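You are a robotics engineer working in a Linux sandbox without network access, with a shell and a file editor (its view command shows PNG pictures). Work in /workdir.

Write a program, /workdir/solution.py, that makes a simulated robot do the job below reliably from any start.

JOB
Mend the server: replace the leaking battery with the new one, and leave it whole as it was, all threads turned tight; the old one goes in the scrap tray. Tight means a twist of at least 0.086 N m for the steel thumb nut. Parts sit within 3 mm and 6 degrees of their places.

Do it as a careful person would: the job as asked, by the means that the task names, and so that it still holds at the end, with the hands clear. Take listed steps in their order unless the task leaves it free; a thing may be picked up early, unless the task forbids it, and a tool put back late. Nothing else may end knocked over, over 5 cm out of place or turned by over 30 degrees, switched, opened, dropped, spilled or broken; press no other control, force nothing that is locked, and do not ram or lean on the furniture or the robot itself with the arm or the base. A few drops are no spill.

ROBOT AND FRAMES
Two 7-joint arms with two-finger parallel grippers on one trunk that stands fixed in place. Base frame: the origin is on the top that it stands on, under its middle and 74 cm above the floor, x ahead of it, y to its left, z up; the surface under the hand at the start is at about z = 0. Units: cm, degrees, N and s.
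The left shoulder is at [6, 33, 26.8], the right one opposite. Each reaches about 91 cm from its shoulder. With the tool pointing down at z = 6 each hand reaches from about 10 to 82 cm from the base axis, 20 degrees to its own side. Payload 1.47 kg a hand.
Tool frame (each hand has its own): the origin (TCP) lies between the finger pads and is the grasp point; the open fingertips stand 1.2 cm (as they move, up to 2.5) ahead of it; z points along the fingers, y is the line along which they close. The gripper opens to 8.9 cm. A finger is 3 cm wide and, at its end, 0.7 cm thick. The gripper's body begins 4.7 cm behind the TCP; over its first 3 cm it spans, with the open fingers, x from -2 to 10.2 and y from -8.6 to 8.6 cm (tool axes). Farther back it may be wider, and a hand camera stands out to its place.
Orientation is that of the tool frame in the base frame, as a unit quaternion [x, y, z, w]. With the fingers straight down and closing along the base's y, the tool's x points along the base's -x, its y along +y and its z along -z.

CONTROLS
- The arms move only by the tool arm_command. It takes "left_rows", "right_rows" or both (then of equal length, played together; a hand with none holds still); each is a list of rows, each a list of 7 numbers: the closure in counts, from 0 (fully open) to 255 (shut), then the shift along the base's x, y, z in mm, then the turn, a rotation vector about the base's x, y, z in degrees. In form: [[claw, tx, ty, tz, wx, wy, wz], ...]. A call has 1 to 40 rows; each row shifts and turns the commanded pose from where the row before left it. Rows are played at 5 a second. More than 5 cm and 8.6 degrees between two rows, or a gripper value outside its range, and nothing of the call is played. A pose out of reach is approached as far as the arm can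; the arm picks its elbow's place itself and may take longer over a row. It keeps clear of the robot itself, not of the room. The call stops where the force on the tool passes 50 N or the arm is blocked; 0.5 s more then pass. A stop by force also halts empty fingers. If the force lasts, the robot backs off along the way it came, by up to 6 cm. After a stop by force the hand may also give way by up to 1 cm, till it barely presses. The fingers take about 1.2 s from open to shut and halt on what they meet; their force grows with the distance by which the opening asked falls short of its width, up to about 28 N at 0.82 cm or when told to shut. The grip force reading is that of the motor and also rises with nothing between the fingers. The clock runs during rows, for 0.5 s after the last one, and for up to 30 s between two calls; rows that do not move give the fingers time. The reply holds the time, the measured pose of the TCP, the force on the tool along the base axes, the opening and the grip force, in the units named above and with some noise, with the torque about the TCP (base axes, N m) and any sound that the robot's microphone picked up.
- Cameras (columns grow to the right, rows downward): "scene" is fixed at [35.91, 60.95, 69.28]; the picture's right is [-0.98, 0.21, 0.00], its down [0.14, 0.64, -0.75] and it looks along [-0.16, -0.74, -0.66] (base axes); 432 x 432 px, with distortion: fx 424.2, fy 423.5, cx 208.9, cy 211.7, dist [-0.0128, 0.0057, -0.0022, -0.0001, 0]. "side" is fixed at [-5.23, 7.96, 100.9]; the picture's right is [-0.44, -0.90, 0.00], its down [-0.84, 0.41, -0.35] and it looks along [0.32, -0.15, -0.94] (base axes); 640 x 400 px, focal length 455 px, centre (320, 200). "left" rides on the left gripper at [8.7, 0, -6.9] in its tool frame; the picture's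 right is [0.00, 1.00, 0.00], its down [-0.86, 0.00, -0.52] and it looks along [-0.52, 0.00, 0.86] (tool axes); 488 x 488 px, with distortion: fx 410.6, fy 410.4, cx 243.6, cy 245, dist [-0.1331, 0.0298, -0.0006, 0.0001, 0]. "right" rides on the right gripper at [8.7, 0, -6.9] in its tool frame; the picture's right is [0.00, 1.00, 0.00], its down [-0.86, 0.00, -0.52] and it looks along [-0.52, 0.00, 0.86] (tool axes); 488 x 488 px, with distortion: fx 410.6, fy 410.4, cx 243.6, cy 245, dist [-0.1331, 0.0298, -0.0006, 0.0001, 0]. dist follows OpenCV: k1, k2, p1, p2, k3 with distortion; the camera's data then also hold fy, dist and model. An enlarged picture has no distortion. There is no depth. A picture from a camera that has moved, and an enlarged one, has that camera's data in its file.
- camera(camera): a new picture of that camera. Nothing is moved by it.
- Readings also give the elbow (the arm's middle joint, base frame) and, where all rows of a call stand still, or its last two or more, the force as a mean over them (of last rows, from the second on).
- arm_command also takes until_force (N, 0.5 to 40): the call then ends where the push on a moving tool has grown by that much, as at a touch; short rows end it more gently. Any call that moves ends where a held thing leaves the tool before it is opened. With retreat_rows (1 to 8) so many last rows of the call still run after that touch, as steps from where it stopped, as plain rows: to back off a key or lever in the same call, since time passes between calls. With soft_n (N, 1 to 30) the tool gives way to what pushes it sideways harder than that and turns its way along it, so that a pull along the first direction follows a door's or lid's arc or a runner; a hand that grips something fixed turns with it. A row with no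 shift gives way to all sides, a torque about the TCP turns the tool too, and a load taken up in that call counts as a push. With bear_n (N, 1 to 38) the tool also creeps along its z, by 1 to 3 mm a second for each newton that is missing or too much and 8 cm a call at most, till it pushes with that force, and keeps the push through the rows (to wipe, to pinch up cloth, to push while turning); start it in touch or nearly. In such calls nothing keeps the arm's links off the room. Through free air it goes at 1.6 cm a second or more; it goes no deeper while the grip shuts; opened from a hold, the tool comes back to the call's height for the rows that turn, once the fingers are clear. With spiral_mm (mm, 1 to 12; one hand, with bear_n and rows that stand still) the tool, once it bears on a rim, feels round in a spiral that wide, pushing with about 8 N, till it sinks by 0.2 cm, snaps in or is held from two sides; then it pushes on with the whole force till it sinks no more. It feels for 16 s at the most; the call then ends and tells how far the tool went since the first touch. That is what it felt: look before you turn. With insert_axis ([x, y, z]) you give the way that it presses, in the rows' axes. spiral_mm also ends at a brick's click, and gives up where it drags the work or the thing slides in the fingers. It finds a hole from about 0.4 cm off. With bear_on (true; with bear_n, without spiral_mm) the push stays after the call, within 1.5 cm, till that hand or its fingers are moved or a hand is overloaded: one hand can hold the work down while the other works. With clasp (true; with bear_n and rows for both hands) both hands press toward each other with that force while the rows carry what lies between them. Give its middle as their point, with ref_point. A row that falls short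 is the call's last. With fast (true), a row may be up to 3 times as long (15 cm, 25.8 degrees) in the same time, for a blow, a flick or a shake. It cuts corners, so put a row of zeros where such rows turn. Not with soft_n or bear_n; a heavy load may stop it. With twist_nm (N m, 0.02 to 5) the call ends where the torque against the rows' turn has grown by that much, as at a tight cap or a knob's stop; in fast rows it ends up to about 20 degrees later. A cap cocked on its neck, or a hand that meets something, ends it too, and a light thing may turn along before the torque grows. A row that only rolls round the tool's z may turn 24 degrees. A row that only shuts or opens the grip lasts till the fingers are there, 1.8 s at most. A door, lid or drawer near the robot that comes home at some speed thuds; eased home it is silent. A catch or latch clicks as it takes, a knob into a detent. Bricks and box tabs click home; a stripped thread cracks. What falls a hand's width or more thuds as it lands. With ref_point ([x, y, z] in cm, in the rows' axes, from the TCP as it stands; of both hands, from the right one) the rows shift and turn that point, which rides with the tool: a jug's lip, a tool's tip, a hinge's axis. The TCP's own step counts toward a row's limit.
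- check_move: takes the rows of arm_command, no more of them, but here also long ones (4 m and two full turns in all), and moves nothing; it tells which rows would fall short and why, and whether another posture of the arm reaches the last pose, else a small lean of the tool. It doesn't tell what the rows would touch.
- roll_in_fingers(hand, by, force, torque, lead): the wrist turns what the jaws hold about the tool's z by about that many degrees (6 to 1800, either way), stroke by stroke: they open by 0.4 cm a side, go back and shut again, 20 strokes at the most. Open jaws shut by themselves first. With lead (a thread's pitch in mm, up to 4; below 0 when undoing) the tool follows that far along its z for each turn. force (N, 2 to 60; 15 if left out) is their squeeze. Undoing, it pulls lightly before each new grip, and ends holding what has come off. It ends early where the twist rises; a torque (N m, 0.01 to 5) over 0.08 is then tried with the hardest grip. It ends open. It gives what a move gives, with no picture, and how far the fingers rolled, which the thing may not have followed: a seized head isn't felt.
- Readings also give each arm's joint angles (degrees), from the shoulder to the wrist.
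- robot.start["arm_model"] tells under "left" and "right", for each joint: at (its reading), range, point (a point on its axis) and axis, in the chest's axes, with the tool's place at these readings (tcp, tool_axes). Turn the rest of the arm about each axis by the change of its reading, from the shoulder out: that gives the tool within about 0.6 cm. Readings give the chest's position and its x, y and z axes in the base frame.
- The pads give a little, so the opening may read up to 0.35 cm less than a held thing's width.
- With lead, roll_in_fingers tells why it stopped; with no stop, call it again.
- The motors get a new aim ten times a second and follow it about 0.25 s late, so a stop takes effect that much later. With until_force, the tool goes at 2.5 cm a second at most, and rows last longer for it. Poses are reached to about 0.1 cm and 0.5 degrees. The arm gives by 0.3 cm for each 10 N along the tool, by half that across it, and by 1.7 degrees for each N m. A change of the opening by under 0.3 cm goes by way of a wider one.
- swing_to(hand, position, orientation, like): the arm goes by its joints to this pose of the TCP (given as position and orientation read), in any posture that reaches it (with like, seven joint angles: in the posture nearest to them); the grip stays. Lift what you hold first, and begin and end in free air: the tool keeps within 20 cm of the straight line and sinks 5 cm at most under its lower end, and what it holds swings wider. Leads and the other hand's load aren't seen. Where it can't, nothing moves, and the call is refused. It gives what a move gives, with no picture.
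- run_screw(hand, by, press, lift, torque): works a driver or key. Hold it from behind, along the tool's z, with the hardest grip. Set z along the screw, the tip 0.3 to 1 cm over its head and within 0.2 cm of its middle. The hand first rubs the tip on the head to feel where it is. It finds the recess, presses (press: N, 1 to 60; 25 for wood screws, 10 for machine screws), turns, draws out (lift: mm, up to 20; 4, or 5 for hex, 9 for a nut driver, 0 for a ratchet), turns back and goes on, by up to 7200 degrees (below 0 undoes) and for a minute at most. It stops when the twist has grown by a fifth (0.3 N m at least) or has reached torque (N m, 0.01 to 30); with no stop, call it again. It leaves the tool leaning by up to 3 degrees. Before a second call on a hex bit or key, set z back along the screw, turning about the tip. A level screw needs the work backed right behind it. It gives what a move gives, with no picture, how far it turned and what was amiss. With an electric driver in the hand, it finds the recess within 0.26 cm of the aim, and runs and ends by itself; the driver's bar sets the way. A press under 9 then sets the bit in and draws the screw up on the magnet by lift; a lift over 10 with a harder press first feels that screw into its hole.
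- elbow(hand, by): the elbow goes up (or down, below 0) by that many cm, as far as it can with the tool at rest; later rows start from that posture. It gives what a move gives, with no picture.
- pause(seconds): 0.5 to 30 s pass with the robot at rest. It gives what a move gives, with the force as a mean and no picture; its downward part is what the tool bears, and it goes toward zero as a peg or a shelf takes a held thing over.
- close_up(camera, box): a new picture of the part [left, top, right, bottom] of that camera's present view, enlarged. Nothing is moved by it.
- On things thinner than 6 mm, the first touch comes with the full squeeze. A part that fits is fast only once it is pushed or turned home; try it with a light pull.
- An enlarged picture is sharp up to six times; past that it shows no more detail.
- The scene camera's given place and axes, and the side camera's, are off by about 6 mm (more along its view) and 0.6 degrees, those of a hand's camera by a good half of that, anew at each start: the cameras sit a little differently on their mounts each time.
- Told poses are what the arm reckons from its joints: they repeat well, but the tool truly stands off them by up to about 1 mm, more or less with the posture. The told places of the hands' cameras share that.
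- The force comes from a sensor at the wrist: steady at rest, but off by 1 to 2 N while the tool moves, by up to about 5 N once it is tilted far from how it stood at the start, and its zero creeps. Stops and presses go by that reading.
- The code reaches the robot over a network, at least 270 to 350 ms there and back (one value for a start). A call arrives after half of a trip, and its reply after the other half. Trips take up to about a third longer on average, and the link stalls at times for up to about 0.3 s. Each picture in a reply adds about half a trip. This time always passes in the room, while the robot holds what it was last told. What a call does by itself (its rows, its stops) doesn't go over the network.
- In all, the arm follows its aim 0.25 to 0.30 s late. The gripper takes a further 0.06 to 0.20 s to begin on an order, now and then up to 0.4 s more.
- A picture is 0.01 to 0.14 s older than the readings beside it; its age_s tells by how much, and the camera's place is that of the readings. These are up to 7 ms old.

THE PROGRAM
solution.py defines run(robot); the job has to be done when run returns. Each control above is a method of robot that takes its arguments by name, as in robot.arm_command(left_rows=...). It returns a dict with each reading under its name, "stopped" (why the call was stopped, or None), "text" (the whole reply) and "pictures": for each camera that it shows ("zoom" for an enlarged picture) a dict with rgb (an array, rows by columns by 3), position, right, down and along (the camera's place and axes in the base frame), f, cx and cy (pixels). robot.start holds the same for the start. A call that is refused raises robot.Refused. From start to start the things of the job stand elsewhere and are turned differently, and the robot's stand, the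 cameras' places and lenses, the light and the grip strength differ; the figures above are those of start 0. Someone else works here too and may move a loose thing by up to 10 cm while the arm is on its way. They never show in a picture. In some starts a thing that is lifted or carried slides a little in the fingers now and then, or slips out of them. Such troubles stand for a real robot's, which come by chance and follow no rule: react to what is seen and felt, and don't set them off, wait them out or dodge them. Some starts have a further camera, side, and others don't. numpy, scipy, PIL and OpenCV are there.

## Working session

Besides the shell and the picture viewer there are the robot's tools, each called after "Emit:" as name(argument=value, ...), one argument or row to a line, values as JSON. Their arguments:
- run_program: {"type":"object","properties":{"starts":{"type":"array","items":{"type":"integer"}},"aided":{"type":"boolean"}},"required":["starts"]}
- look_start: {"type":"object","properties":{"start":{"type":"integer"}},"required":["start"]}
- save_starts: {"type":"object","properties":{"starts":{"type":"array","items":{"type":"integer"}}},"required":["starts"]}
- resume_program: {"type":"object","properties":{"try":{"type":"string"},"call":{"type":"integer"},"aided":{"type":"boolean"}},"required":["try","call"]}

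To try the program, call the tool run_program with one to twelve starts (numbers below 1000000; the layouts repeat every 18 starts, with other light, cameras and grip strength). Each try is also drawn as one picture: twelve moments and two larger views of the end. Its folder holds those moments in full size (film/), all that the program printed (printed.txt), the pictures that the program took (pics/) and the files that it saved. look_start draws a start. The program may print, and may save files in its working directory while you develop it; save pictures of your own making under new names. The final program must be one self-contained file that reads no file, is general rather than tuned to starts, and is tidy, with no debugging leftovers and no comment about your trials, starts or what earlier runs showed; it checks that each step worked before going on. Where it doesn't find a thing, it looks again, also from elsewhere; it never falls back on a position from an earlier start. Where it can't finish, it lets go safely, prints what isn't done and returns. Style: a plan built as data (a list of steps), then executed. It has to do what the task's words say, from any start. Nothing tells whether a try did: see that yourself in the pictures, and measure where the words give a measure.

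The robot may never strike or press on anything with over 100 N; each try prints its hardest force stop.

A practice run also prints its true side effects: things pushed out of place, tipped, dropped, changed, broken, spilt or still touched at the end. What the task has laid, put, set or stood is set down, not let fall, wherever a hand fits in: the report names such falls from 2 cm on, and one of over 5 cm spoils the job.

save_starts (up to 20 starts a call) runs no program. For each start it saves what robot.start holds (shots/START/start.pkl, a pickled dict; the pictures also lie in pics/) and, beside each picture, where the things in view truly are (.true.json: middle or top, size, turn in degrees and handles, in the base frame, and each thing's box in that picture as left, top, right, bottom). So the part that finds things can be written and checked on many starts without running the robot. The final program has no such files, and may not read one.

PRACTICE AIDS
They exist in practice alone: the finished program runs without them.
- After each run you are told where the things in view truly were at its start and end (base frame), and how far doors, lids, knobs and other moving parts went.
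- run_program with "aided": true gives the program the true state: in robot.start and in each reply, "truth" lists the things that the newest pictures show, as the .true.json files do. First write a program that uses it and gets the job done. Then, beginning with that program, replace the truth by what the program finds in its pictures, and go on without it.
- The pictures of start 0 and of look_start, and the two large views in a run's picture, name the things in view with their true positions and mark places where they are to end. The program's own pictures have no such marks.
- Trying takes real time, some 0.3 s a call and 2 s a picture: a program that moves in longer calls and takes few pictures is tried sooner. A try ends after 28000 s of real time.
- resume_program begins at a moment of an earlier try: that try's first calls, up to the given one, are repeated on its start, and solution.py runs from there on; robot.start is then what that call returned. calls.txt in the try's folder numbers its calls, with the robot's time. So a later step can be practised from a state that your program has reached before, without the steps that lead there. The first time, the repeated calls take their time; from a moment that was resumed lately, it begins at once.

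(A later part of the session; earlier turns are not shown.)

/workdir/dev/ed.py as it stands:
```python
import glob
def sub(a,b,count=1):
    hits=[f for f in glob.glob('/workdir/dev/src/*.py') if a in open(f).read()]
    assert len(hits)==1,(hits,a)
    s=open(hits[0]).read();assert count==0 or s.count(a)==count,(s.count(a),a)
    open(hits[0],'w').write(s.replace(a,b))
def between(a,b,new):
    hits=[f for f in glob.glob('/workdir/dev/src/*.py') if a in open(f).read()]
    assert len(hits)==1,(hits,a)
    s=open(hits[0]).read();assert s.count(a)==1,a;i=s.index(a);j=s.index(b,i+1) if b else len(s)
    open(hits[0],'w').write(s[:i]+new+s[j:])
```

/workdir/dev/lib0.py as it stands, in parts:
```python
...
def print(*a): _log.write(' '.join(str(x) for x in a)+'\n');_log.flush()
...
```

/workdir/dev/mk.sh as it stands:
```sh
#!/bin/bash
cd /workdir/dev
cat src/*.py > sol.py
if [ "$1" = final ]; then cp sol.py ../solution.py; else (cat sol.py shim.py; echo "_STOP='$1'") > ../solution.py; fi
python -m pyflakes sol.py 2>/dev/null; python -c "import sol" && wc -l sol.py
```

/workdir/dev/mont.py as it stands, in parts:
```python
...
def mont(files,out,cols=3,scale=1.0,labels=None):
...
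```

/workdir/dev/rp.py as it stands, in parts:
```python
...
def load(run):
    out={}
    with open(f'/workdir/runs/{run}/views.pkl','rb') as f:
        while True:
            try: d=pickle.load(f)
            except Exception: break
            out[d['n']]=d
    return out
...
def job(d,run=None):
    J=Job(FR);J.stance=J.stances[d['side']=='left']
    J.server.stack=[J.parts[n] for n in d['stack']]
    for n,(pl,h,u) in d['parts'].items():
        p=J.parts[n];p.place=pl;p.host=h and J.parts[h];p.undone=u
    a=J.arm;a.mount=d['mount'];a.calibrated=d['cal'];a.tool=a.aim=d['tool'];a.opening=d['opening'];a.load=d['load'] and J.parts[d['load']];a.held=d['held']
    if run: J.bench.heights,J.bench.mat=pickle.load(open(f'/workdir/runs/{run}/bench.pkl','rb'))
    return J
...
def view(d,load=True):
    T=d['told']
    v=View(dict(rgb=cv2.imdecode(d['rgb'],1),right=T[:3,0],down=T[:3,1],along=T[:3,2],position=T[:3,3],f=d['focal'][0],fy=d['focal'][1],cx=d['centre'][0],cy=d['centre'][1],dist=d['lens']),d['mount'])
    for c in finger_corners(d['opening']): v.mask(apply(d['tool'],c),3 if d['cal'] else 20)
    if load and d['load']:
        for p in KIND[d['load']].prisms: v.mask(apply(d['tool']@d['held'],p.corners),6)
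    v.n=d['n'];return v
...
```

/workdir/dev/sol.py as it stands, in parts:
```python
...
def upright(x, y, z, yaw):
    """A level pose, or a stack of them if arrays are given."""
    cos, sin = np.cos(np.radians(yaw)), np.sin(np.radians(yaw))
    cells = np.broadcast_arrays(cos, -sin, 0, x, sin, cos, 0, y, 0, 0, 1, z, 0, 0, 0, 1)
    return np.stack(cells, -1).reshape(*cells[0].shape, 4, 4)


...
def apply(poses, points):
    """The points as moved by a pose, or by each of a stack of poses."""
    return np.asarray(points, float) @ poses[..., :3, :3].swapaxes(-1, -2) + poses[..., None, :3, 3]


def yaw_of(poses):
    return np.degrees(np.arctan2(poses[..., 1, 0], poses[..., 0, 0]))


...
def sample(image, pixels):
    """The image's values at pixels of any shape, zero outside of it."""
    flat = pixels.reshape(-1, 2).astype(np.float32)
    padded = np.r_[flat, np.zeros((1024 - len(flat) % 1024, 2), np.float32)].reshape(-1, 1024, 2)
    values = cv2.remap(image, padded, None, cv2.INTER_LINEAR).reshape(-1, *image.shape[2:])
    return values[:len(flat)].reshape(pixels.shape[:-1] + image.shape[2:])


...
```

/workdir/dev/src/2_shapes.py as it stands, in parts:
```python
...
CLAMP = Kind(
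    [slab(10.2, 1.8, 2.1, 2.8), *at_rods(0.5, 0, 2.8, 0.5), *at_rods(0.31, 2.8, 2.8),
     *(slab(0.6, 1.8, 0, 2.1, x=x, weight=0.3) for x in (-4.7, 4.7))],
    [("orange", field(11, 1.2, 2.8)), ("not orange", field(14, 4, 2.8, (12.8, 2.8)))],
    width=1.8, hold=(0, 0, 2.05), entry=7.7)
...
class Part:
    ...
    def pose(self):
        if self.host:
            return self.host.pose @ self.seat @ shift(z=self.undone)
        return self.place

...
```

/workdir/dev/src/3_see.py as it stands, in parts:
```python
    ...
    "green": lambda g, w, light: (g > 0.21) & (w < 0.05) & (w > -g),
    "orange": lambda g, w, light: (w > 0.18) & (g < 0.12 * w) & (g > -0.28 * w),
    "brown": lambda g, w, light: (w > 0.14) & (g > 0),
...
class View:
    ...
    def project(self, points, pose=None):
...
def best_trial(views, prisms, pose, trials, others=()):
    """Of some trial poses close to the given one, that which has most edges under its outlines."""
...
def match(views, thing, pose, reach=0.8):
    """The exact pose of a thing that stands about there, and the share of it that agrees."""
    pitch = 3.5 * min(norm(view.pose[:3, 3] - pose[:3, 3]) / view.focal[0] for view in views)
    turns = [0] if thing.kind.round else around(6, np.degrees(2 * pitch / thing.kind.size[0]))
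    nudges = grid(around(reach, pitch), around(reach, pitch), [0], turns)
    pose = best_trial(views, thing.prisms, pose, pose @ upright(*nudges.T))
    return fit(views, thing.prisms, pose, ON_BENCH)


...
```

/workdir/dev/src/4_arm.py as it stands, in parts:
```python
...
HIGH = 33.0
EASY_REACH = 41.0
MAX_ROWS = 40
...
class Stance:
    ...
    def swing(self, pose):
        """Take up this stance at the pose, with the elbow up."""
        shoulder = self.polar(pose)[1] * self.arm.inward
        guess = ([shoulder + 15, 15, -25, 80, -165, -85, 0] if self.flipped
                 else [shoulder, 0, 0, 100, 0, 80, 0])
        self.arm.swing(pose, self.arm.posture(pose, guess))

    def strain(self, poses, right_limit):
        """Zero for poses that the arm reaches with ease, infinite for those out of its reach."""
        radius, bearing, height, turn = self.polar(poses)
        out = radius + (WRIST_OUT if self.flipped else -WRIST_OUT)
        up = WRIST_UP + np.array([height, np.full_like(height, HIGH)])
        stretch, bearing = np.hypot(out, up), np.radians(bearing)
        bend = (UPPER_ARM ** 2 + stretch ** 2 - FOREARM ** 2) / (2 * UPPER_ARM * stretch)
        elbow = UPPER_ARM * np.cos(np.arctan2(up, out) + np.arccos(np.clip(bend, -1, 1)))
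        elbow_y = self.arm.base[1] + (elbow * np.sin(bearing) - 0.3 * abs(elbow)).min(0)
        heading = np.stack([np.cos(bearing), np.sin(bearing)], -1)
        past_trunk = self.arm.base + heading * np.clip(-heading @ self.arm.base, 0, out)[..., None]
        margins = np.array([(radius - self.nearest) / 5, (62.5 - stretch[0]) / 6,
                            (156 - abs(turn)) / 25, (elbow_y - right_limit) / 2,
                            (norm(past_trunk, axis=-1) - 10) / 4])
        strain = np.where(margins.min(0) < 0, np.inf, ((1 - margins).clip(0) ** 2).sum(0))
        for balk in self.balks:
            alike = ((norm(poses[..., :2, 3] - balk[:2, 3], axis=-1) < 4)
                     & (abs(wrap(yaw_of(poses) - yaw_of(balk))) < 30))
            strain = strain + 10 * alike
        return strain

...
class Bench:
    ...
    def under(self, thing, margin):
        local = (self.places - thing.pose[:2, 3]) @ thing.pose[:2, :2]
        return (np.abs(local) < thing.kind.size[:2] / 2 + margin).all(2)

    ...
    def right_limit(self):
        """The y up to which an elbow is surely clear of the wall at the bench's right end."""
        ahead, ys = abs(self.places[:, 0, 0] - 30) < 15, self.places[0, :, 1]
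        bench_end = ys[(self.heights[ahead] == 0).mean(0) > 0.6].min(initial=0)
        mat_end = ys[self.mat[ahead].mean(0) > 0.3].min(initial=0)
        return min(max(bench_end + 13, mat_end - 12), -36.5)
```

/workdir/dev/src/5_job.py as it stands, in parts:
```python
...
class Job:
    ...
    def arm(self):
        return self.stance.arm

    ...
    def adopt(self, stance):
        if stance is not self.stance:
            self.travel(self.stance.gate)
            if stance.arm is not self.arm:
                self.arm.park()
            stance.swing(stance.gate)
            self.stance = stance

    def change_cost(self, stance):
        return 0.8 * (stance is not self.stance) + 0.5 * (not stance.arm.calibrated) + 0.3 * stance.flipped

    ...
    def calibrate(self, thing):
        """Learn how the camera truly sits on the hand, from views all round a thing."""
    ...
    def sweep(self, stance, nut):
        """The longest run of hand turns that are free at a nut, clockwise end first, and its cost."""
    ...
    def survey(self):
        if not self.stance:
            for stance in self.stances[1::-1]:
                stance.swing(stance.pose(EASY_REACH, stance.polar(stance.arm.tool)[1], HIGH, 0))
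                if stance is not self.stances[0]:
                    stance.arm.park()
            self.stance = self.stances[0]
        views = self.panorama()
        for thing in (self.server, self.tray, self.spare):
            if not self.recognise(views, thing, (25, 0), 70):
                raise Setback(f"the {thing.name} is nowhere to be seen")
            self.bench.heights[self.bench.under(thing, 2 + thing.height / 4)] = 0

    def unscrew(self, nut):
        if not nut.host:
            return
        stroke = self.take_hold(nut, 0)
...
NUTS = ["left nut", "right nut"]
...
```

```bash
cd /workdir/dev; cat > lg.sh <<'E'
#!/bin/bash
# lg.sh run from to [pattern to drop]
awk -v a=$2 -v b=$3 '{ if (match($0,/^  #[0-9]+/)) n=substr($1,2)+0; if (n>=a && n<=b) print }' /workdir/runs/$1/log.txt | grep -Ev "${4:-truth}" | sed "s/arm_c //; s/'until_force'/uf/; s/'twist_nm'/tw/; s/, /,/g; s/\['stops so far: [0-9]*'\]//" | cut -c1-${W:-200}
E
chmod +x lg.sh; ./lg.sh 016_start9 17 30; echo; ./lg.sh 016_start14 64 100 'truth|= fit v[0-9]* P45'
```

```text
  #17 t32 r 11  <34.96 -3.88 32.97 y-65.1 t0.0,0.3> w 8.88 F [0.4,0.1,-0.2] Tz 0.01 q [32,-14,12,114,3,79,108] el [4,-33,56]  
  #20 t36 r 13  <41.81 -29.77 32.98 y-104.8 t0.2,-0.0> w 8.88 F [0.1,-0.2,0.0] Tz 0.0 q [14,-23,-7,123,-3,80,113] el [0,-35,56]  
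  #23 t40 r 11  <41.81 -29.71 32.97 y-50.1 t-0.1,0.0> w 8.88 F [-0.2,-0.1,0.1] Tz 0.0 q [24,-24,-15,123,-6,81,61] el [0,-37,56]  
  #26 t44 r 11  <41.89 -29.88 32.98 y-44.0 t-0.1,0.0> w 8.88 F [-0.1,0.1,-0.2] Tz 0.0 q [18,-24,-10,123,-4,80,53] el [0,-36,56] STOP in row 5 (right hand): the arm was blocked (forearm on something ou
!! SETBACK the right arm did not get there
 > recover
  #27 t45 r 1  <41.89 -29.90 32.98 y-44.0 t-0.1,0.1> w 8.88 F [-0.1,-0.1,-0.1] Tz 0.0 q [18,-24,-10,123,-4,80,53] el [0,-36,56]  ['hardest press of base,trunk or arm so far: 52 N','stops so far: 1']
  #28 t46 r 1  <41.89 -29.90 32.98 y-44.0 t-0.1,0.0> w 8.88 F [0.1,0.0,-0.1] Tz 0.01 q [18,-24,-10,123,-4,80,53] el [0,-36,56]  ['hardest press of base,trunk or arm so far: 52 N','stops so far: 1']
 > adopt rightN
  #30 t51 r 29  <39.62 -20.03 32.98 y38.2 t-0.2,0.2> w 8.88 F [0.4,0.1,-0.1] Tz 0.01 q [29,-23,-6,123,-3,80,-14] el [0,-37,56] STOP in row 14 (right hand): the arm was blocked (forearm on something ou
!! SETBACK the right arm did not get there
 > recover

  #66 t98 l 11  <41.84 29.79 32.99 y-114.9 t0.3,-0.2> w 8.88 F [-0.4,-0.1,-0.1] Tz 0.0 q [57,-32,-39,122,-20,84,-91] el [2,45,54]  
 = sightings v6,9,12,15,18,21,24 server (25 0) -> (<58.00 67.50 0.00 y0.0 t0.0,0.0> <25.00 15.50 0.00 y96.0 t0.0,0.0> <-0.50 40.50 0.00 y36.0 t0.0,0.0> <63.50 67.50 0.00 y12.0 t0.0,0.0>) (1.4s)
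 = sightings v6,9,12,15,18,21,24 scrap tray (25 0) -> (<24.50 -24.50 0.00 y156.0 t0.0,0.0> <33.00 68.50 0.00 y84.0 t0.0,0.0> <33.50 72.50 0.00 y84.0 t0.0,0.0> <24.50 73.50 0.00 y0.0 t0.0,0.0>) (1.1s)
 = fit v24 P2 <25.08 -25.20 0.00 y152.4 t0.0,0.0> -> (<25.20 -25.09 -0.01 y153.2 t0.0,-0.0> 0.59) 
 = fit v27 P2 <24.87 -24.67 0.00 y152.4 t0.0,0.0> -> (<24.95 -24.76 0.00 y153.3 t0.0,-0.0> 0.53) 
 = fit v12 P2 <24.68 -24.10 0.00 y152.2 t0.0,0.0> -> (<24.75 -23.90 -0.00 y153.7 t-0.0,0.0> 0.43) 
 = sightings v6,9,12,15,18,21,24 new battery (25 0) -> (<34.50 -1.00 0.00 y90.0 t0.0,0.0> <82.00 14.00 0.00 y162.0 t0.0,0.0> <78.50 18.50 0.00 y108.0 t0.0,0.0> <75.00 8.00 0.00 y60.0 t0.0,0.0>) (1.0s)
 = fit v43 P2 <34.16 -1.00 0.00 y90.0 t0.0,0.0> -> (<34.04 -1.12 -0.00 y92.0 t0.0,0.0> 0.78) 
 = fit v9 P2 <34.16 -1.00 0.00 y90.0 t0.0,0.0> -> (<34.00 -0.99 -0.01 y92.3 t0.0,-0.0> 0.73) 
 = fit v46 P2 <34.16 -1.34 0.00 y90.0 t0.0,0.0> -> (<34.07 -1.38 -0.00 y91.9 t0.0,0.0> 0.79) 
 = fit v6 P2 <68.24 -10.25 0.00 y42.0 t0.0,0.0> -> (<68.47 -10.31 0.00 y48.5 t0.0,0.0> 0.42) 
 = fit v55 P2 <67.76 -10.15 0.00 y51.6 t0.0,0.0> -> (<67.55 -9.70 -0.00 y51.9 t-0.0,0.0> 0.15) 
 = fit v40 P2 <65.16 -9.74 0.00 y34.0 t0.0,0.0> -> (<65.33 -9.61 0.00 y30.3 t0.0,0.0> 0.26) 
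 = fit v21 P2 <64.44 -19.54 0.00 y120.0 t0.0,0.0> -> (<64.44 -19.56 0.00 y117.6 t0.0,-0.0> 0.24) 
 = fit v6 P2 <65.05 -18.46 0.00 y111.9 t0.0,0.0> -> (<65.06 -18.33 -0.00 y114.3 t-0.0,0.0> 0.24) 
 = fit v55 P2 <64.59 -21.93 0.00 y130.5 t0.0,0.0> -> (<64.50 -21.61 -0.00 y131.0 t0.0,-0.0> 0.44) 
limit -44.0
== STEP unscrew the left nut call 67
 > adopt leftN
 > calibrate server
  #69 t108 l 17  <18.47 12.27 23.53 y-149.7 t0.1,-0.6> w 8.88 F [-0.4,-0.2,0.4] Tz 0.0 q [73,-49,-11,154,-9,75,-82] el [2,51,50]  
  #72 t113 l 17  <28.07 9.74 23.48 y-60.1 t0.6,-0.1> w 8.88 F [0.1,-0.2,0.2] Tz 0.0 q [52,-30,-4,143,-2,67,-12] el [0,41,55]  
  #75 t119 l 20  <28.05 21.86 23.51 y60.0 t-0.3,0.2> w 8.88 F [0.0,0.0,0.0] Tz 0.0 q [20,-48,5,154,4,73,82] el [-11,39,50]  
  #78 t123 l 12  <24.81 14.84 14.48 y105.0 t-0.3,0.2> w 8.88 F [-0.1,-0.3,-0.1] Tz 0.0 q [21,-41,24,164,19,56,134] el [-9,36,52]  
  #81 t128 l 20  <23.59 15.84 14.51 y-0.3 t0.0,0.5> w 8.88 F [-0.2,-0.4,-0.2] Tz 0.0 q [38,-42,6,166,6,56,39] el [-7,42,52]  
  #84 t133 l 18  <24.57 16.83 14.53 y-90.0 t0.2,-0.2> w 8.88 F [0.2,0.1,0.0] Tz 0.0 q [50,-42,-9,166,-7,56,-43] el [-4,46,52]  
  #87 t139 l 20  <25.54 15.57 14.47 y165.2 t-0.4,-0.2> w 8.88 F [0.1,-0.2,-0.5] Tz 0.01 q [67,-41,-26,163,-21,56,-136] el [2,48,52]  
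 = fit v70,73,76,79,82,85,88 P45 <24.84 15.62 0.00 y93.4 t0.0,0.0> -> (<24.84 15.62 -0.00 y93.7 t-0.2,0.1> 0.76) 
 = colour_share v70,73,76,79,82,85,88 server <24.84 15.62 -0.00 y93.7 t-0.2,0.1> -> 0.00 
 = colour_share v70,73,76,79,82,85,88 server <24.84 15.62 -0.00 y93.7 t-0.2,0.1> -> 0.00 
 = colour_share v70,73,76,79,82,85,88 server <24.84 15.62 -0.00 y-86.3 t-0.2,0.1> -> 0.74 
 = colour_share v70,73,76,79,82,85,88 server <24.84 15.62 -0.00 y-86.3 t-0.2,0.1> -> 0.00 
!! SETBACK no hand has room to turn the left nut
 > recover
  #89 t143 l 1  <25.54 15.56 14.47 y165.2 t-0.4,-0.2> w 8.88 F [0.0,-0.3,-0.2] Tz 0.01 q [67,-41,-26,163,-21,56,-136] el [2,48,52]  
  #90 t144 l 1  <25.56 15.57 16.58 y165.2 t-0.5,-0.1> w 8.88 F [0.3,-0.1,0.0] Tz 0.0 q [67,-43,-25,161,-20,61,-136] el [2,49,51]  
 > adopt leftF
  #92 t150 l 26  <35.00 4.02 33.09 y-45.2 t0.2,0.2> w 8.88 F [-0.1,-0.5,-0.4] Tz 0.0 q [44,-13,1,114,0,79,-1] el [5,34,56]  
  #93 t155 swing l 0  <32.18 6.83 32.94 y135.1 t-0.2,0.1> w 8.88 F [0.0,-0.3,-0.3] Tz 0.0 q [96,16,-64,90,-166,-83,-14] el [10,23,54]  
 > calibrate server
 > inspect server <24.45 21.12 10.61 y17.2 t-0.0,-0.0>
  #95 t160 l 19  <25.63 17.29 16.16 y17.1 t-0.3,-0.2> w 8.88 F [-0.2,-0.3,-0.2] Tz 0.0 q [149,18,-121,138,-161,-53,-148] el [3,26,56]  
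 = colour_share v96 server <24.79 15.64 -0.01 y-86.2 t-0.1,0.1> -> 0.96 
 > grasp left nut <24.40 21.14 10.61 y-2.8 t-0.0,-0.0>
  #97 t163 l 7  <24.39 21.09 13.17 y-2.9 t-0.2,-0.1> w 3.52 F [0.1,-0.2,-0.6] Tz 0.0 q [154,18,-131,147,-161,-47,-174] el [2,27,56]  
  #99 t165 l 2  <24.31 21.10 12.11 y-2.9 t-0.2,-0.1> w 3.52 F [0.2,0.0,-0.2] Tz 0.0 q [153,17,-129,147,-162,-45,-174] el [3,27,56]  
  #100 t166 l 2  <24.39 21.15 12.11 y-2.9 t-0.2,-0.1> w 3.52 F [0.0,-0.3,-0.3] Tz -0.01 q [153,17,-129,147,-162,-45,-174] el [3,27,56]  
```

```bash
cd /workdir/dev; W=170 ./lg.sh 016_start14 101 150 'truth' | sed 's/ el \[.*//' ; ./lg.sh 016_start14 230 240 | cut -c1-150
```

```text
  #101 t167 l 1  <24.39 21.15 12.11 y-2.9 t-0.2,-0.1> w 3.52 F [0.1,-0.1,-0.2] Tz 0.0 q [153,17,-129,147,-162,-45,-174]
  #102 t169 l 4 {uf: 6.0} <24.45 21.13 10.53 y-2.9 t-0.2,-0.1> w 3.52 F [0.2,-0.4,0.0] Tz 0.0 q [151,14,-126,148,-163,-41,-172]
  #103 t170 l 1  <24.45 21.18 10.54 y-2.9 t-0.2,-0.1> w 2.15 F [0.6,2.5,0.2] Tz -0.01 q [151,14,-126,148,-163,-41,-172]
 = take_hold left nut 0 -> 300.00 
  #104 t174 l 15  <24.35 21.17 10.65 y-62.4 t0.4,-0.1> w 2.08 F [-3.4,1.9,1.4] Tz -0.02 q [111,67,-110,156,-118,-76,71]
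  #105 t179 l 15  <24.46 21.16 10.61 y-3.1 t-0.3,0.1> w 3.0 F [-0.1,0.0,-0.4] Tz 0.0 q [154,13,-129,148,-164,-41,-170]
  #106 t183 l 15  <24.51 21.08 10.71 y-62.4 t-0.1,0.2> w 2.15 F [-0.1,-3.1,-0.3] Tz 0.0 q [111,67,-110,157,-117,-76,71]
  #107 t187 l 15  <24.47 21.13 10.68 y-2.9 t0.1,0.2> w 3.08 F [-0.2,-0.3,-0.3] Tz 0.01 q [154,13,-129,148,-164,-41,-170]
  #108 t191 l 15  <24.43 21.11 10.76 y-62.8 t-0.3,0.0> w 2.2 F [-0.7,-0.4,-0.4] Tz 0.01 q [112,67,-110,157,-117,-76,71]
  #109 t196 l 15  <24.45 21.11 10.76 y-3.0 t0.1,0.3> w 3.08 F [-0.5,-0.9,-0.1] Tz 0.01 q [154,13,-129,148,-164,-42,-170]
  #110 t200 l 15  <24.43 21.10 10.84 y-62.8 t-0.1,0.1> w 2.08 F [-1.0,-1.4,-0.1] Tz 0.02 q [111,67,-110,157,-117,-77,71]
  #111 t204 l 15  <24.48 21.14 10.85 y-3.0 t0.0,0.2> w 3.0 F [-0.1,-0.4,-0.5] Tz 0.01 q [154,13,-129,148,-164,-42,-171]
  #112 t209 l 15  <24.35 21.18 10.91 y-62.3 t0.2,-0.1> w 2.12 F [-1.7,2.6,0.3] Tz -0.01 q [112,66,-111,156,-118,-76,72]
  #113 t213 l 15  <24.43 21.11 10.91 y-3.1 t0.2,0.1> w 3.05 F [0.1,-0.5,-0.4] Tz 0.0 q [152,14,-128,148,-163,-42,-172]
  #114 t217 l 15  <24.44 21.10 10.99 y-62.6 t-0.0,0.0> w 2.2 F [-0.4,0.0,-0.5] Tz -0.01 q [112,66,-111,156,-118,-76,72]
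  #115 t221 l 15  <24.46 21.14 11.02 y-3.0 t0.2,0.1> w 3.08 F [0.0,-0.2,-0.3] Tz -0.01 q [152,14,-128,148,-163,-42,-172]
  #116 t226 l 15  <24.45 21.10 11.07 y-62.9 t-0.3,0.0> w 2.15 F [-0.7,-0.3,0.5] Tz -0.01 q [111,68,-111,156,-118,-77,71]
  #117 t230 l 15  <24.44 21.17 11.03 y-2.9 t0.1,0.2> w 3.08 F [-0.3,-0.2,0.1] Tz -0.01 q [154,14,-130,148,-164,-42,-171]
  #118 t235 l 15  <24.47 21.13 11.05 y-62.6 t0.2,-0.1> w 2.08 F [-0.1,-0.6,0.0] Tz 0.01 q [111,66,-111,156,-118,-76,72]
  #119 t237 l 9 {uf: 2.5} <24.45 21.12 11.79 y-62.6 t0.2,-0.1> w 2.08 F [0.1,-0.2,-0.5] Tz 0.0 q [112,66,-112,155,-120,-77,72]
  #120 t239 l 3  <24.41 21.18 14.81 y-62.6 t0.2,-0.1> w 2.08 F [-0.1,-0.6,-0.4] Tz -0.01 q [114,63,-117,152,-126,-78,76]
mounts [array([0.,0.,0.,0.,0.,0.]),array([-0.36,-0.11, 0.15, 0.01, 0.17,-0.2 ])]
== STEP lay the left nut aside call 120
 = choose left nut -> (0.65 leftF <0.00 -0.00 2.82 y-0.0 t-0.0,0.0> <14.00 15.64 0.00 y180.0 t0.0,0.0>) 
 > set_down left nut <14.00 15.64 0.00 y180.0 t0.0,0.0>
 > poise <14.00 15.64 0.00 y180.0 t0.0,0.0> 2.20
  #122 t244 l 21  <14.00 15.63 4.80 y179.9 t0.1,-0.0> w 2.08 F [-0.4,-0.4,-0.4] Tz 0.0 q [151,36,-105,162,-125,-43,-4]
 = fit v123 P3 <14.01 15.62 1.97 y180.0 t0.1,-0.1> -> (<14.09 15.62 2.01 y180.0 t0.0,-0.1> 0.58) 
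 = fit v123 P3 <15.06 15.62 1.26 y180.0 t-6.9,-0.1> -> (<14.98 15.62 1.31 y-180.0 t-7.0,-0.0> 0.55) 
 = HOLD left nut <0.00 -0.00 2.82 y-0.0 t-0.0,0.0> change [-0.08  0.   -0.03  0.01 -0.05  0.01] True
  #125 t246 l 2  <14.02 15.60 4.97 y180.0 t-0.0,-0.0> w 2.08 F [-0.3,-0.7,-0.6] Tz -0.01 q [151,36,-105,162,-125,-44,-4]
  #126 t247 l 2  <14.01 15.61 4.96 y180.0 t-0.0,-0.0> w 2.08 F [-0.3,-0.6,-0.5] Tz -0.01 q [151,36,-105,162,-125,-44,-4]
  #127 t249 l 2  <13.88 15.69 4.93 y180.0 t-0.0,-0.0> w 2.08 F [-0.1,-0.7,-0.2] Tz -0.01 q [151,36,-105,162,-125,-44,-4]
  #128 t250 l 1  <13.88 15.66 5.03 y180.0 t-0.0,-0.0> w 2.08 F [-0.4,-0.7,-0.5] Tz -0.01 q [152,36,-106,162,-125,-44,-3]
  #129 t254 l 21 {uf: 3.0} <13.87 15.62 2.74 y180.0 t0.1,-0.0> w 2.08 F [-0.3,-0.6,0.1] Tz 0.0 q [145,32,-98,163,-121,-38,-7]
 = lower <14.00 15.64 0.00 y180.0 t0.0,0.0> -0.90 -> -0.04 
  #130 t255 l 1  <13.87 15.62 2.73 y180.0 t0.1,-0.0> w 3.52 F [0.0,-0.5,-0.1] Tz 0.0 q [145,32,-98,163,-121,-38,-7]
  #131 t256 l 1  <13.90 15.61 5.17 y179.9 t-0.0,-0.0> w 3.52 F [0.0,-0.7,0.2] Tz -0.01 q [152,36,-106,162,-125,-44,-3]
== STEP unscrew the right nut call 131
 > adopt leftF
 > calibrate server
 > inspect server <25.12 10.16 10.62 y-0.1 t-0.0,-0.0>
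  #133 t263 l 29  <25.17 10.17 17.42 y-0.2 t0.1,0.1> w 8.8 F [-0.6,-0.4,-0.5] Tz -0.01 q [136,13,-95,127,-164,-55,-149]
 = fit v134 P42 <24.79 15.64 -0.01 y-86.2 t-0.1,0.1> -> (<24.75 15.59 -0.03 y-86.1 t-0.0,0.0> 0.72) 
 = colour_share v134 server <24.75 15.59 -0.03 y-86.1 t-0.0,0.0> -> 0.92 
 > grasp right nut <25.12 10.12 10.62 y-20.1 t-0.0,-0.0>
  #135 t267 l 7  <25.21 10.08 13.18 y-20.1 t0.2,-0.0> w 3.52 F [-0.3,-0.4,-0.3] Tz -0.01 q [118,12,-76,130,-164,-48,-168]
  #137 t269 l 2  <25.12 10.10 12.07 y-20.1 t0.2,-0.0> w 3.52 F [-0.3,-0.4,-0.1] Tz -0.01 q [115,14,-73,131,-162,-47,-170]
  #138 t270 l 1  <25.13 10.09 12.08 y-20.1 t0.2,-0.0> w 3.52 F [-0.5,-0.4,-0.3] Tz -0.01 q [115,14,-73,131,-162,-47,-170]
  #139 t271 l 4 {uf: 6.0} <25.19 10.10 10.62 y-20.1 t0.2,-0.0> w 3.52 F [-0.3,-0.6,-0.5] Tz -0.01 q [111,16,-70,132,-159,-45,-174]
  #140 t273 l 1  <25.18 10.15 10.57 y-20.1 t-0.1,0.2> w 2.2 F [0.4,1.8,0.1] Tz -0.02 q [112,15,-70,132,-159,-44,-173]
 = take_hold right nut 0 -> 300.00 
  #141 t277 l 15  <25.16 10.00 10.68 y-80.0 t-0.1,0.2> w 2.15 F [0.9,-3.0,-0.6] Tz -0.02 q [119,63,-99,140,-114,-76,81]
  #142 t281 l 15  <25.13 10.13 10.71 y-20.3 t-0.1,0.1> w 3.08 F [-0.2,-0.5,-0.3] Tz 0.0 q [90,8,-43,131,-172,-43,-160]
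  #143 t286 l 15  <25.11 10.13 10.81 y-80.0 t-0.0,0.3> w 2.08 F [-2.0,-0.6,0.4] Tz 0.01 q [119,62,-99,140,-115,-75,81]
  #144 t290 l 15  <25.16 10.14 10.80 y-20.1 t-0.1,0.2> w 3.0 F [-0.1,-0.5,0.1] Tz -0.01 q [90,8,-43,131,-172,-43,-159]
  #145 t294 l 15  <25.15 10.03 10.88 y-80.1 t-0.1,0.4> w 2.15 F [-1.2,-4.5,-0.4] Tz -0.03 q [120,62,-99,140,-115,-74,81]
  #146 t298 l 15  <25.13 10.09 10.84 y-20.4 t-0.2,0.2> w 3.08 F [-0.5,-0.5,-0.3] Tz -0.02 q [92,8,-46,131,-171,-43,-160]
  #147 t303 l 15  <25.15 10.08 10.91 y-80.0 t-0.0,0.5> w 2.2 F [0.6,-3.2,-0.1] Tz -0.03 q [120,60,-99,140,-116,-74,82]
  #148 t307 l 15  <25.15 10.13 10.92 y-20.3 t0.0,0.1> w 3.08 F [-0.1,-0.6,-0.3] Tz 0.0 q [89,8,-42,131,-172,-43,-159]
  #149 t311 l 15  <25.15 10.06 10.99 y-80.0 t-0.1,0.1> w 2.08 F [-1.6,-2.6,-0.1] Tz 0.01 q [120,60,-99,139,-116,-73,82]
  #150 t315 l 15  <25.13 10.15 10.97 y-20.6 t-0.2,0.0> w 3.0 F [-0.1,-0.3,-0.3] Tz -0.01 q [89,8,-42,131,-172,-43,-159]
  #230 t464 l 1  <21.97 -11.38 3.22 y89.7 t0.2,-0.0> w 4.4 F [-0.1,-0.4,0.3] Tz 0.0 q [103,56,-56,93,-128,-60,-59] el [4,7,41]  
  #231 t465 l 1  <22.00 -11.35 6.06 y89.7 t0.1,0.1> w 4.4 F [0.0,-0.3,0.5] Tz 0.0 q [104,54,-58,92,-130,-63,-57] el [4,7,42]  
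== STEP lay the battery clamp aside call 231
 = choose battery clamp -> (1.90 leftF <0.00 0.00 4.55 y180.0 t-0.0,-0.0> <46.00 31.44 0.00 y0.0 t0.0,0.0>) 
 > adopt leftF
 > calibrate server
 > inspect server <24.74 15.45 5.43 y94.0 t0.0,0.1>
  #233 t469 l 15  <24.79 15.48 12.50 y94.3 t-0.0,-0.0> w 8.75 F [0.0,-0.3,-0.3] Tz 0.0 q [136,19,-105,140,-154,-48,-73] el [4,24,55]  
 = fit v234 P18 <24.74 15.44 -0.12 y-86.0 t0.0,0.1> -> (<24.76 15.37 -0.13 y-85.9 t-0.1,0.1> 0.74) 
 = colour_share v234 server <24.76 15.37 -0.13 y-85.9 t-0.1,0.1> -> 0.00 
!! SETBACK the server is not where it was
 > recover
  #235 t471 l 1  <24.78 15.47 12.50 y94.3 t-0.0,-0.0> w 8.75 F [0.0,-0.4,0.0] Tz 0.01 q [136,19,-105,140,-154,-48,-73] el [4,24,55]  
  #236 t472 l 1  <24.78 15.43 14.54 y94.3 t-0.2,-0.0> w 8.75 F [-0.2,-0.6,0.0] Tz -0.01 q [140,22,-111,139,-154,-52,-74] el [2,24,55]  
 > find server
 > adopt leftF
  #238 t477 l 16  <31.71 15.47 27.02 y0.3 t-0.1,0.3> w 8.75 F [0.1,0.1,0.0] Tz -0.01 q [137,10,-111,113,-170,-70,-157] el [7,27,56]  
```

```bash
cd /workdir/dev; python - <<'E'
from rp import *
D=load('016_start14');print(list(D))
ims=[]
for n in (70,76,234,239):
    v=view(D[n]);ims.append(v.rgb.astype(np.uint8))
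mont(ims,'../view/a.png',4,.8)
d=D[234];v=view(d);J=job(d);p=J.parts['battery clamp']
px=v.project(apply(p.pose,CLAMP.patches[0][1]));c=sample(v.rgb,px);print(np.median(c,0))
E
cat /workdir/dev/t5.py | head -40
```

```text
[6, 9, 12, 15, 18, 21, 24, 27, 30, 33, 40, 43, 46, 49, 52, 55, 58, 61, 64, 67, 70, 73, 76, 79, 82, 85, 88, 96, 123, 134, 160, 170, 182, 193, 203, 213, 224, 234, 239, 242, 245, 248, 251, 256, 259, 262, 265, 268, 273, 276, 279, 282, 285, 290, 293, 296, 299, 302, 307, 310, 313, 316, 319, 324, 327, 330, 333, 336]
[173.73  95.78  15.47]
from t2 import *
st=start(14)
tool0=frame(Rotation.from_quat(st['right_orientation']).as_matrix(),st['right_position'])
CAM=inv(tool0)@View(st['pictures']['right']).told
def tip(w): return 1.2+np.sqrt(5.5**2-((w-1.79)/2)**2)-4.204
def fingers(w):
    t=tip(w);out=[]
    for s in (-1,1):
        out.append(np.r_[grid((-1.6,1.6),(w/2,w/2+.8),[t]),grid((-1.6,1.6),(w/2,w/2+1.2),[t-3.5])]*(1,s,1))
        out.append(np.r_[grid((-1.6,1.6),(w/2,w/2+1.2),[t-3.5]),grid((-1.8,1.8),(w/2,w/2+3),[t-6])]*(1,s,1))
    return out
L=[('007',35,2.1),('007',44,3.2),('008',118,1.2),('009',151,2.2),('010',184,3),('010',219,1.8),('010',252,3.67),('010',265,8.88)]
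if __name__=='__main__':
  ims=[]
  for r,n,w in L:
    v=V(r,n);tool=v.told@inv(CAM);o=v.rgb.copy();print(untwist(tool@hanging(0,0,0,0)))
    for f in fingers(w): cv2.polylines(o,[cv2.convexHull(v.project(apply(tool,f)).astype(np.int32))],True,(255,0,0))
    ims.append(o)
  mont(ims,'../view/a.png',4,.8)
```

View /workdir/view/a.png

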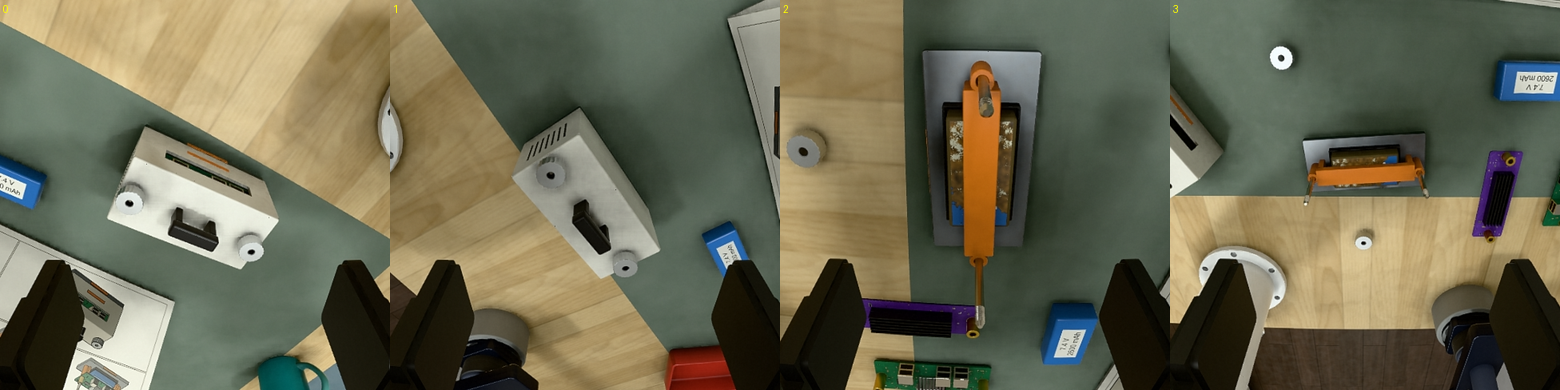

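```bash
cd /workdir/dev; python - <<'E'
from ed import *
sub('(w > 0.18) & (g < 0.12 * w) & (g > -0.28 * w)','(w > 0.18) & (g < 0.55 * w * w) & (g > -0.28 * w)')
sub("EASY_REACH = 41.0","EASY_REACH = 42.0")
sub("[shoulder + 15, 15, -25, 80, -165, -85, 0]","[shoulder - 15, 15, 25, 80, 165, -85, 0]")
sub("        elbow_y = self.arm.base[1] + (elbow * np.sin(bearing) - 0.3 * abs(elbow)).min(0)\n",
"""        sway = 28 if self.flipped else np.maximum(0.3 * elbow, -1.5 * elbow)
        elbow_y = self.arm.base[1] + np.maximum(elbow * np.sin(bearing) - sway, -28).min(0)
""")
sub("(156 - abs(turn)) / 25,","(156 - 10 * self.flipped - abs(turn)) / 25,")
sub("return min(max(bench_end + 13, mat_end - 12), -36.5)","return min(max(bench_end + 12, mat_end - 12), -35.5)")
sub("0.3 * stance.flipped","2.5 * stance.flipped")
sub("    pose = best_trial(views, thing.prisms, pose, pose @ upright(*nudges.T))\n","    pose = upright(*pose[:2, 3], 0, yaw_of(pose))\n    pose = best_trial(views, thing.prisms, pose, pose @ upright(*nudges.T))\n")
sub('''            self.bench.heights[self.bench.under(thing, 2 + thing.height / 4)] = 0
''','''            self.bench.heights[self.bench.under(thing, 2 + thing.height / 4)] = 0
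        self.adopt(min(self.stances, key=lambda stance: self.change_cost(stance) + min(
            self.sweep(stance, self.parts[nut])[1] for nut in NUTS)))
        self.calibrate(self.server)
''')
E
./mk.sh ""
```

```text
1422 sol.py
```

Emit:
run_program(
  starts=[14,9,11,0],
  aided=true,
)

```text
start 14: the program ran to its end; ended at 738 s after 380 calls; force stops 0; side effects: none; picture: runs/017_start14/film.png
truly, at the start (base frame, cm): server base middle [24.8, 15.7, 4.4], turned -86.0 degrees; new battery middle [34.3, -1.2, 1.0], turned 92.0 degrees; main board middle [24.8, 15.7, 4.9], turned -86.0 degrees; server cover middle [24.8, 15.7, 5.7], turned -86.0 degrees; steel thumb nut middle [24.5, 21.2, 8.5], turned -86.0 degrees; steel thumb nut middle [25.2, 10.2, 8.5], turned -86.0 degrees; scrap tray top [24.1, -24.8, 0.3], turned -27.0 degrees; server leaflet middle [51.0, 1.6, 13.3], turned -92.0 degrees; coffee mug middle [47.1, 47.0, 4.8], turned 168.0 degrees
truly, at the end (base frame, cm): server base middle [24.8, 15.7, 4.4], turned -86.0 degrees; new battery middle [34.3, -1.2, 1.0], turned 92.0 degrees; main board middle [36.1, 33.7, 1.1], turned 0.0 degrees; drive board middle [26.0, -0.4, 0.8], turned 90.0 degrees; server cover middle [14.1, 7.7, 4.7], turned -90.0 degrees; steel thumb nut middle [36.1, 23.6, 0.7], turned -49.0 degrees; steel thumb nut middle [22.0, 29.7, 0.7], turned 25.0 degrees; leaking battery middle [15.9, -8.5, 1.0], turned -90.0 degrees; server leaflet middle [51.0, 1.6, 13.3], turned -92.0 degrees; scrap tray middle [24.1, -24.8, 1.5], turned -27.0 degrees
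Stopped: the scrap tray is not where it was. Not done: put the leaking battery in the scrap tray; put in the new battery; put back the battery clamp; put back the main board; put back the drive board; put back the cover; start the left nut on its rod; tighten the left nut; start the right nut on its rod; tighten the right nut; take the hands clear.
setbacks: ['#287 the scrap tray is not where it was', '#292 the left arm cannot reach there', '#306 the scrap tray is not where it was', '#322 the scrap tray is not where it was', '#337 the scrap tray is not where it was', '#352 the scrap tray is not where it was', '#367 the scrap tray is not where it was'] cpu 17 wall 815

start 9: the program ran to its end; ended at 673 s after 340 calls; force stops 0; side effects: pc leaking is still touched; picture: runs/017_start9/film.png
truly, at the start (base frame, cm): server base middle [31.7, 22.6, 4.4], turned -78.0 degrees; new battery middle [21.7, 9.7, 1.0], turned 83.0 degrees; main board middle [31.7, 22.6, 4.9], turned -78.0 degrees; server cover middle [31.7, 22.6, 5.7], turned -78.0 degrees; steel thumb nut middle [30.6, 28.0, 8.5], turned -78.0 degrees; steel thumb nut middle [32.8, 17.2, 8.5], turned -78.0 degrees; scrap tray top [16.0, -15.5, 0.3], turned -37.0 degrees; server leaflet middle [52.6, 15.7, 13.3], turned -96.0 degrees; coffee mug middle [47.0, 57.0, 4.8], turned 168.0 degrees; scrap tray middle [16.0, -15.5, 1.5], turned -37.0 degrees
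truly, at the end (base frame, cm): server base middle [31.6, 22.6, 4.4], turned -79.0 degrees; new battery middle [21.7, 9.7, 1.0], turned 83.0 degrees; battery clamp middle [40.1, 40.5, 1.4], turned 90.0 degrees; main board middle [36.0, -13.4, 1.1], turned -180.0 degrees; drive board middle [30.1, -3.4, 0.8], turned 180.0 degrees; server cover middle [28.0, 50.6, 4.7], turned 0.0 degrees; steel thumb nut middle [34.0, 36.5, 0.7], turned 109.0 degrees; steel thumb nut middle [34.0, 8.6, 0.7], turned -46.0 degrees; leaking battery middle [16.0, -1.2, 1.9], turned -1.0 degrees; scrap tray top [16.0, -15.5, 0.3], turned -37.0 degrees; scrap tray middle [16.0, -15.5, 1.5], turned -37.0 degrees; server leaflet middle [52.6, 15.7, 13.3], turned -96.0 degrees
Could not clear up: the left arm did not get there.
Stopped: the scrap tray is not where it was. Not done: put the leaking battery in the scrap tray; put in the new battery; put back the battery clamp; put back the main board; put back the drive board; put back the cover; start the left nut on its rod; tighten the left nut; start the right nut on its rod; tighten the right nut; take the hands clear.
setbacks: ['#242 the scrap tray is not where it was', '#258 the scrap tray is not where it was', '#274 the scrap tray is not where it was', '#290 the scrap tray is not where it was', '#306 the scrap tray is not where it was', '#322 the scrap tray is not where it was', '#338 the scrap tray is not where it was', '#340 the left arm did not get there'] cpu 14 wall 750

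start 11: the program ran to its end; ended at 795 s after 463 calls; force stops 0; side effects: none; picture: runs/017_start11/film.png
truly, at the start (base frame, cm): server base middle [21.6, -36.3, 4.4], turned -95.0 degrees; new battery middle [9.9, -50.8, 1.0], turned 177.0 degrees; main board middle [21.6, -36.3, 4.9], turned -95.0 degrees; server cover middle [21.6, -36.3, 5.7], turned -95.0 degrees; steel thumb nut middle [22.1, -30.8, 8.5], turned -95.0 degrees; steel thumb nut middle [21.0, -41.8, 8.5], turned -95.0 degrees; leaking battery middle [21.6, -36.3, 2.0], turned -95.0 degrees; scrap tray top [28.7, -56.6, 0.3], turned 9.0 degrees; coffee mug middle [47.0, 7.0, 4.8], turned 168.0 degrees; scrap tray middle [28.7, -56.6, 1.5], turned 9.0 degrees
truly, at the end (base frame, cm): server base middle [21.6, -36.3, 4.4], turned -95.0 degrees; new battery middle [9.9, -50.8, 1.0], turned 177.0 degrees; main board middle [21.6, -36.3, 4.9], turned -95.0 degrees; server cover middle [21.6, -36.3, 5.7], turned -95.0 degrees; steel thumb nut middle [22.1, -30.8, 8.5], turned -95.0 degrees; steel thumb nut middle [21.0, -41.8, 8.5], turned -95.0 degrees; leaking battery middle [21.6, -36.3, 2.0], turned -95.0 degrees; scrap tray top [28.7, -56.6, 0.3], turned 9.0 degrees; coffee mug middle [47.0, 7.0, 4.8], turned 168.0 degrees
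Stopped: the views of the server do not agree. Not done: find the server, the new battery and the scrap tray; unscrew the left nut; lay the left nut aside; unscrew the right nut; lay the right nut aside; lay the cover aside; lay the drive board aside; lay the main board aside; lay the battery clamp aside; put the leaking battery in the scrap tray; put in the new battery; put back the battery clamp; put back the main board; put back the drive board; put back the cover; start the left nut on its rod; tighten the left nut; start the right nut on its rod; tighten the right nut; take the hands clear.
setbacks: ['#57 the views of the server do not agree', '#134 the views of the server do not agree', '#146 the right arm cannot reach there', '#228 the views of the server do not agree', '#305 the views of the server do not agree', '#382 the views of the server do not agree', '#459 the views of the server do not agree'] cpu 35 wall 667

start 0: the program ran to its end; ended at 619 s after 314 calls; force stops 0; side effects: none; picture: runs/017_start0/film.png
truly, at the start (base frame, cm): server base middle [16.5, -2.4, 4.4], turned -122.0 degrees; new battery middle [34.8, -3.1, 1.0], turned 162.0 degrees; server cover middle [16.5, -2.4, 5.7], turned -122.0 degrees; steel thumb nut middle [19.4, 2.3, 8.5], turned -122.0 degrees; steel thumb nut middle [13.6, -7.1, 8.5], turned -122.0 degrees; scrap tray top [27.4, -28.9, 0.3], turned -9.0 degrees; scrap tray middle [27.4, -28.9, 1.5], turned -9.0 degrees; server leaflet middle [60.4, 0.4, 13.3], turned -95.0 degrees
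truly, at the end (base frame, cm): server base middle [16.4, -2.5, 4.4], turned -120.0 degrees; new battery middle [34.8, -3.1, 1.0], turned 162.0 degrees; battery clamp middle [22.1, -16.6, 1.4], turned 0.0 degrees; main board middle [37.9, -14.6, 1.1], turned -180.0 degrees; drive board middle [38.0, 7.4, 0.8], turned 0.0 degrees; server cover middle [32.0, 23.5, 4.7], turned -30.0 degrees; steel thumb nut middle [24.1, -10.7, 0.7], turned -120.0 degrees; steel thumb nut middle [24.1, 9.5, 0.7], turned 103.0 degrees; leaking battery middle [43.7, -4.5, 1.0], turned -180.0 degrees; scrap tray top [27.4, -28.9, 0.3], turned -9.0 degrees; server leaflet middle [60.4, 0.4, 13.3], turned -95.0 degrees
Stopped: the left arm did not get there. Not done: put the leaking battery in the scrap tray; put in the new battery; put back the battery clamp; put back the main board; put back the drive board; put back the cover; start the left nut on its rod; tighten the left nut; start the right nut on its rod; tighten the right nut; take the hands clear.
setbacks: ['#264 the scrap tray is not where it was', '#269 the left arm did not get there', '#275 the left arm cannot reach there', '#281 the left arm did not get there', '#287 the left arm did not get there', '#293 the left arm did not get there', '#299 the left arm did not get there'] cpu 13 wall 716
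```

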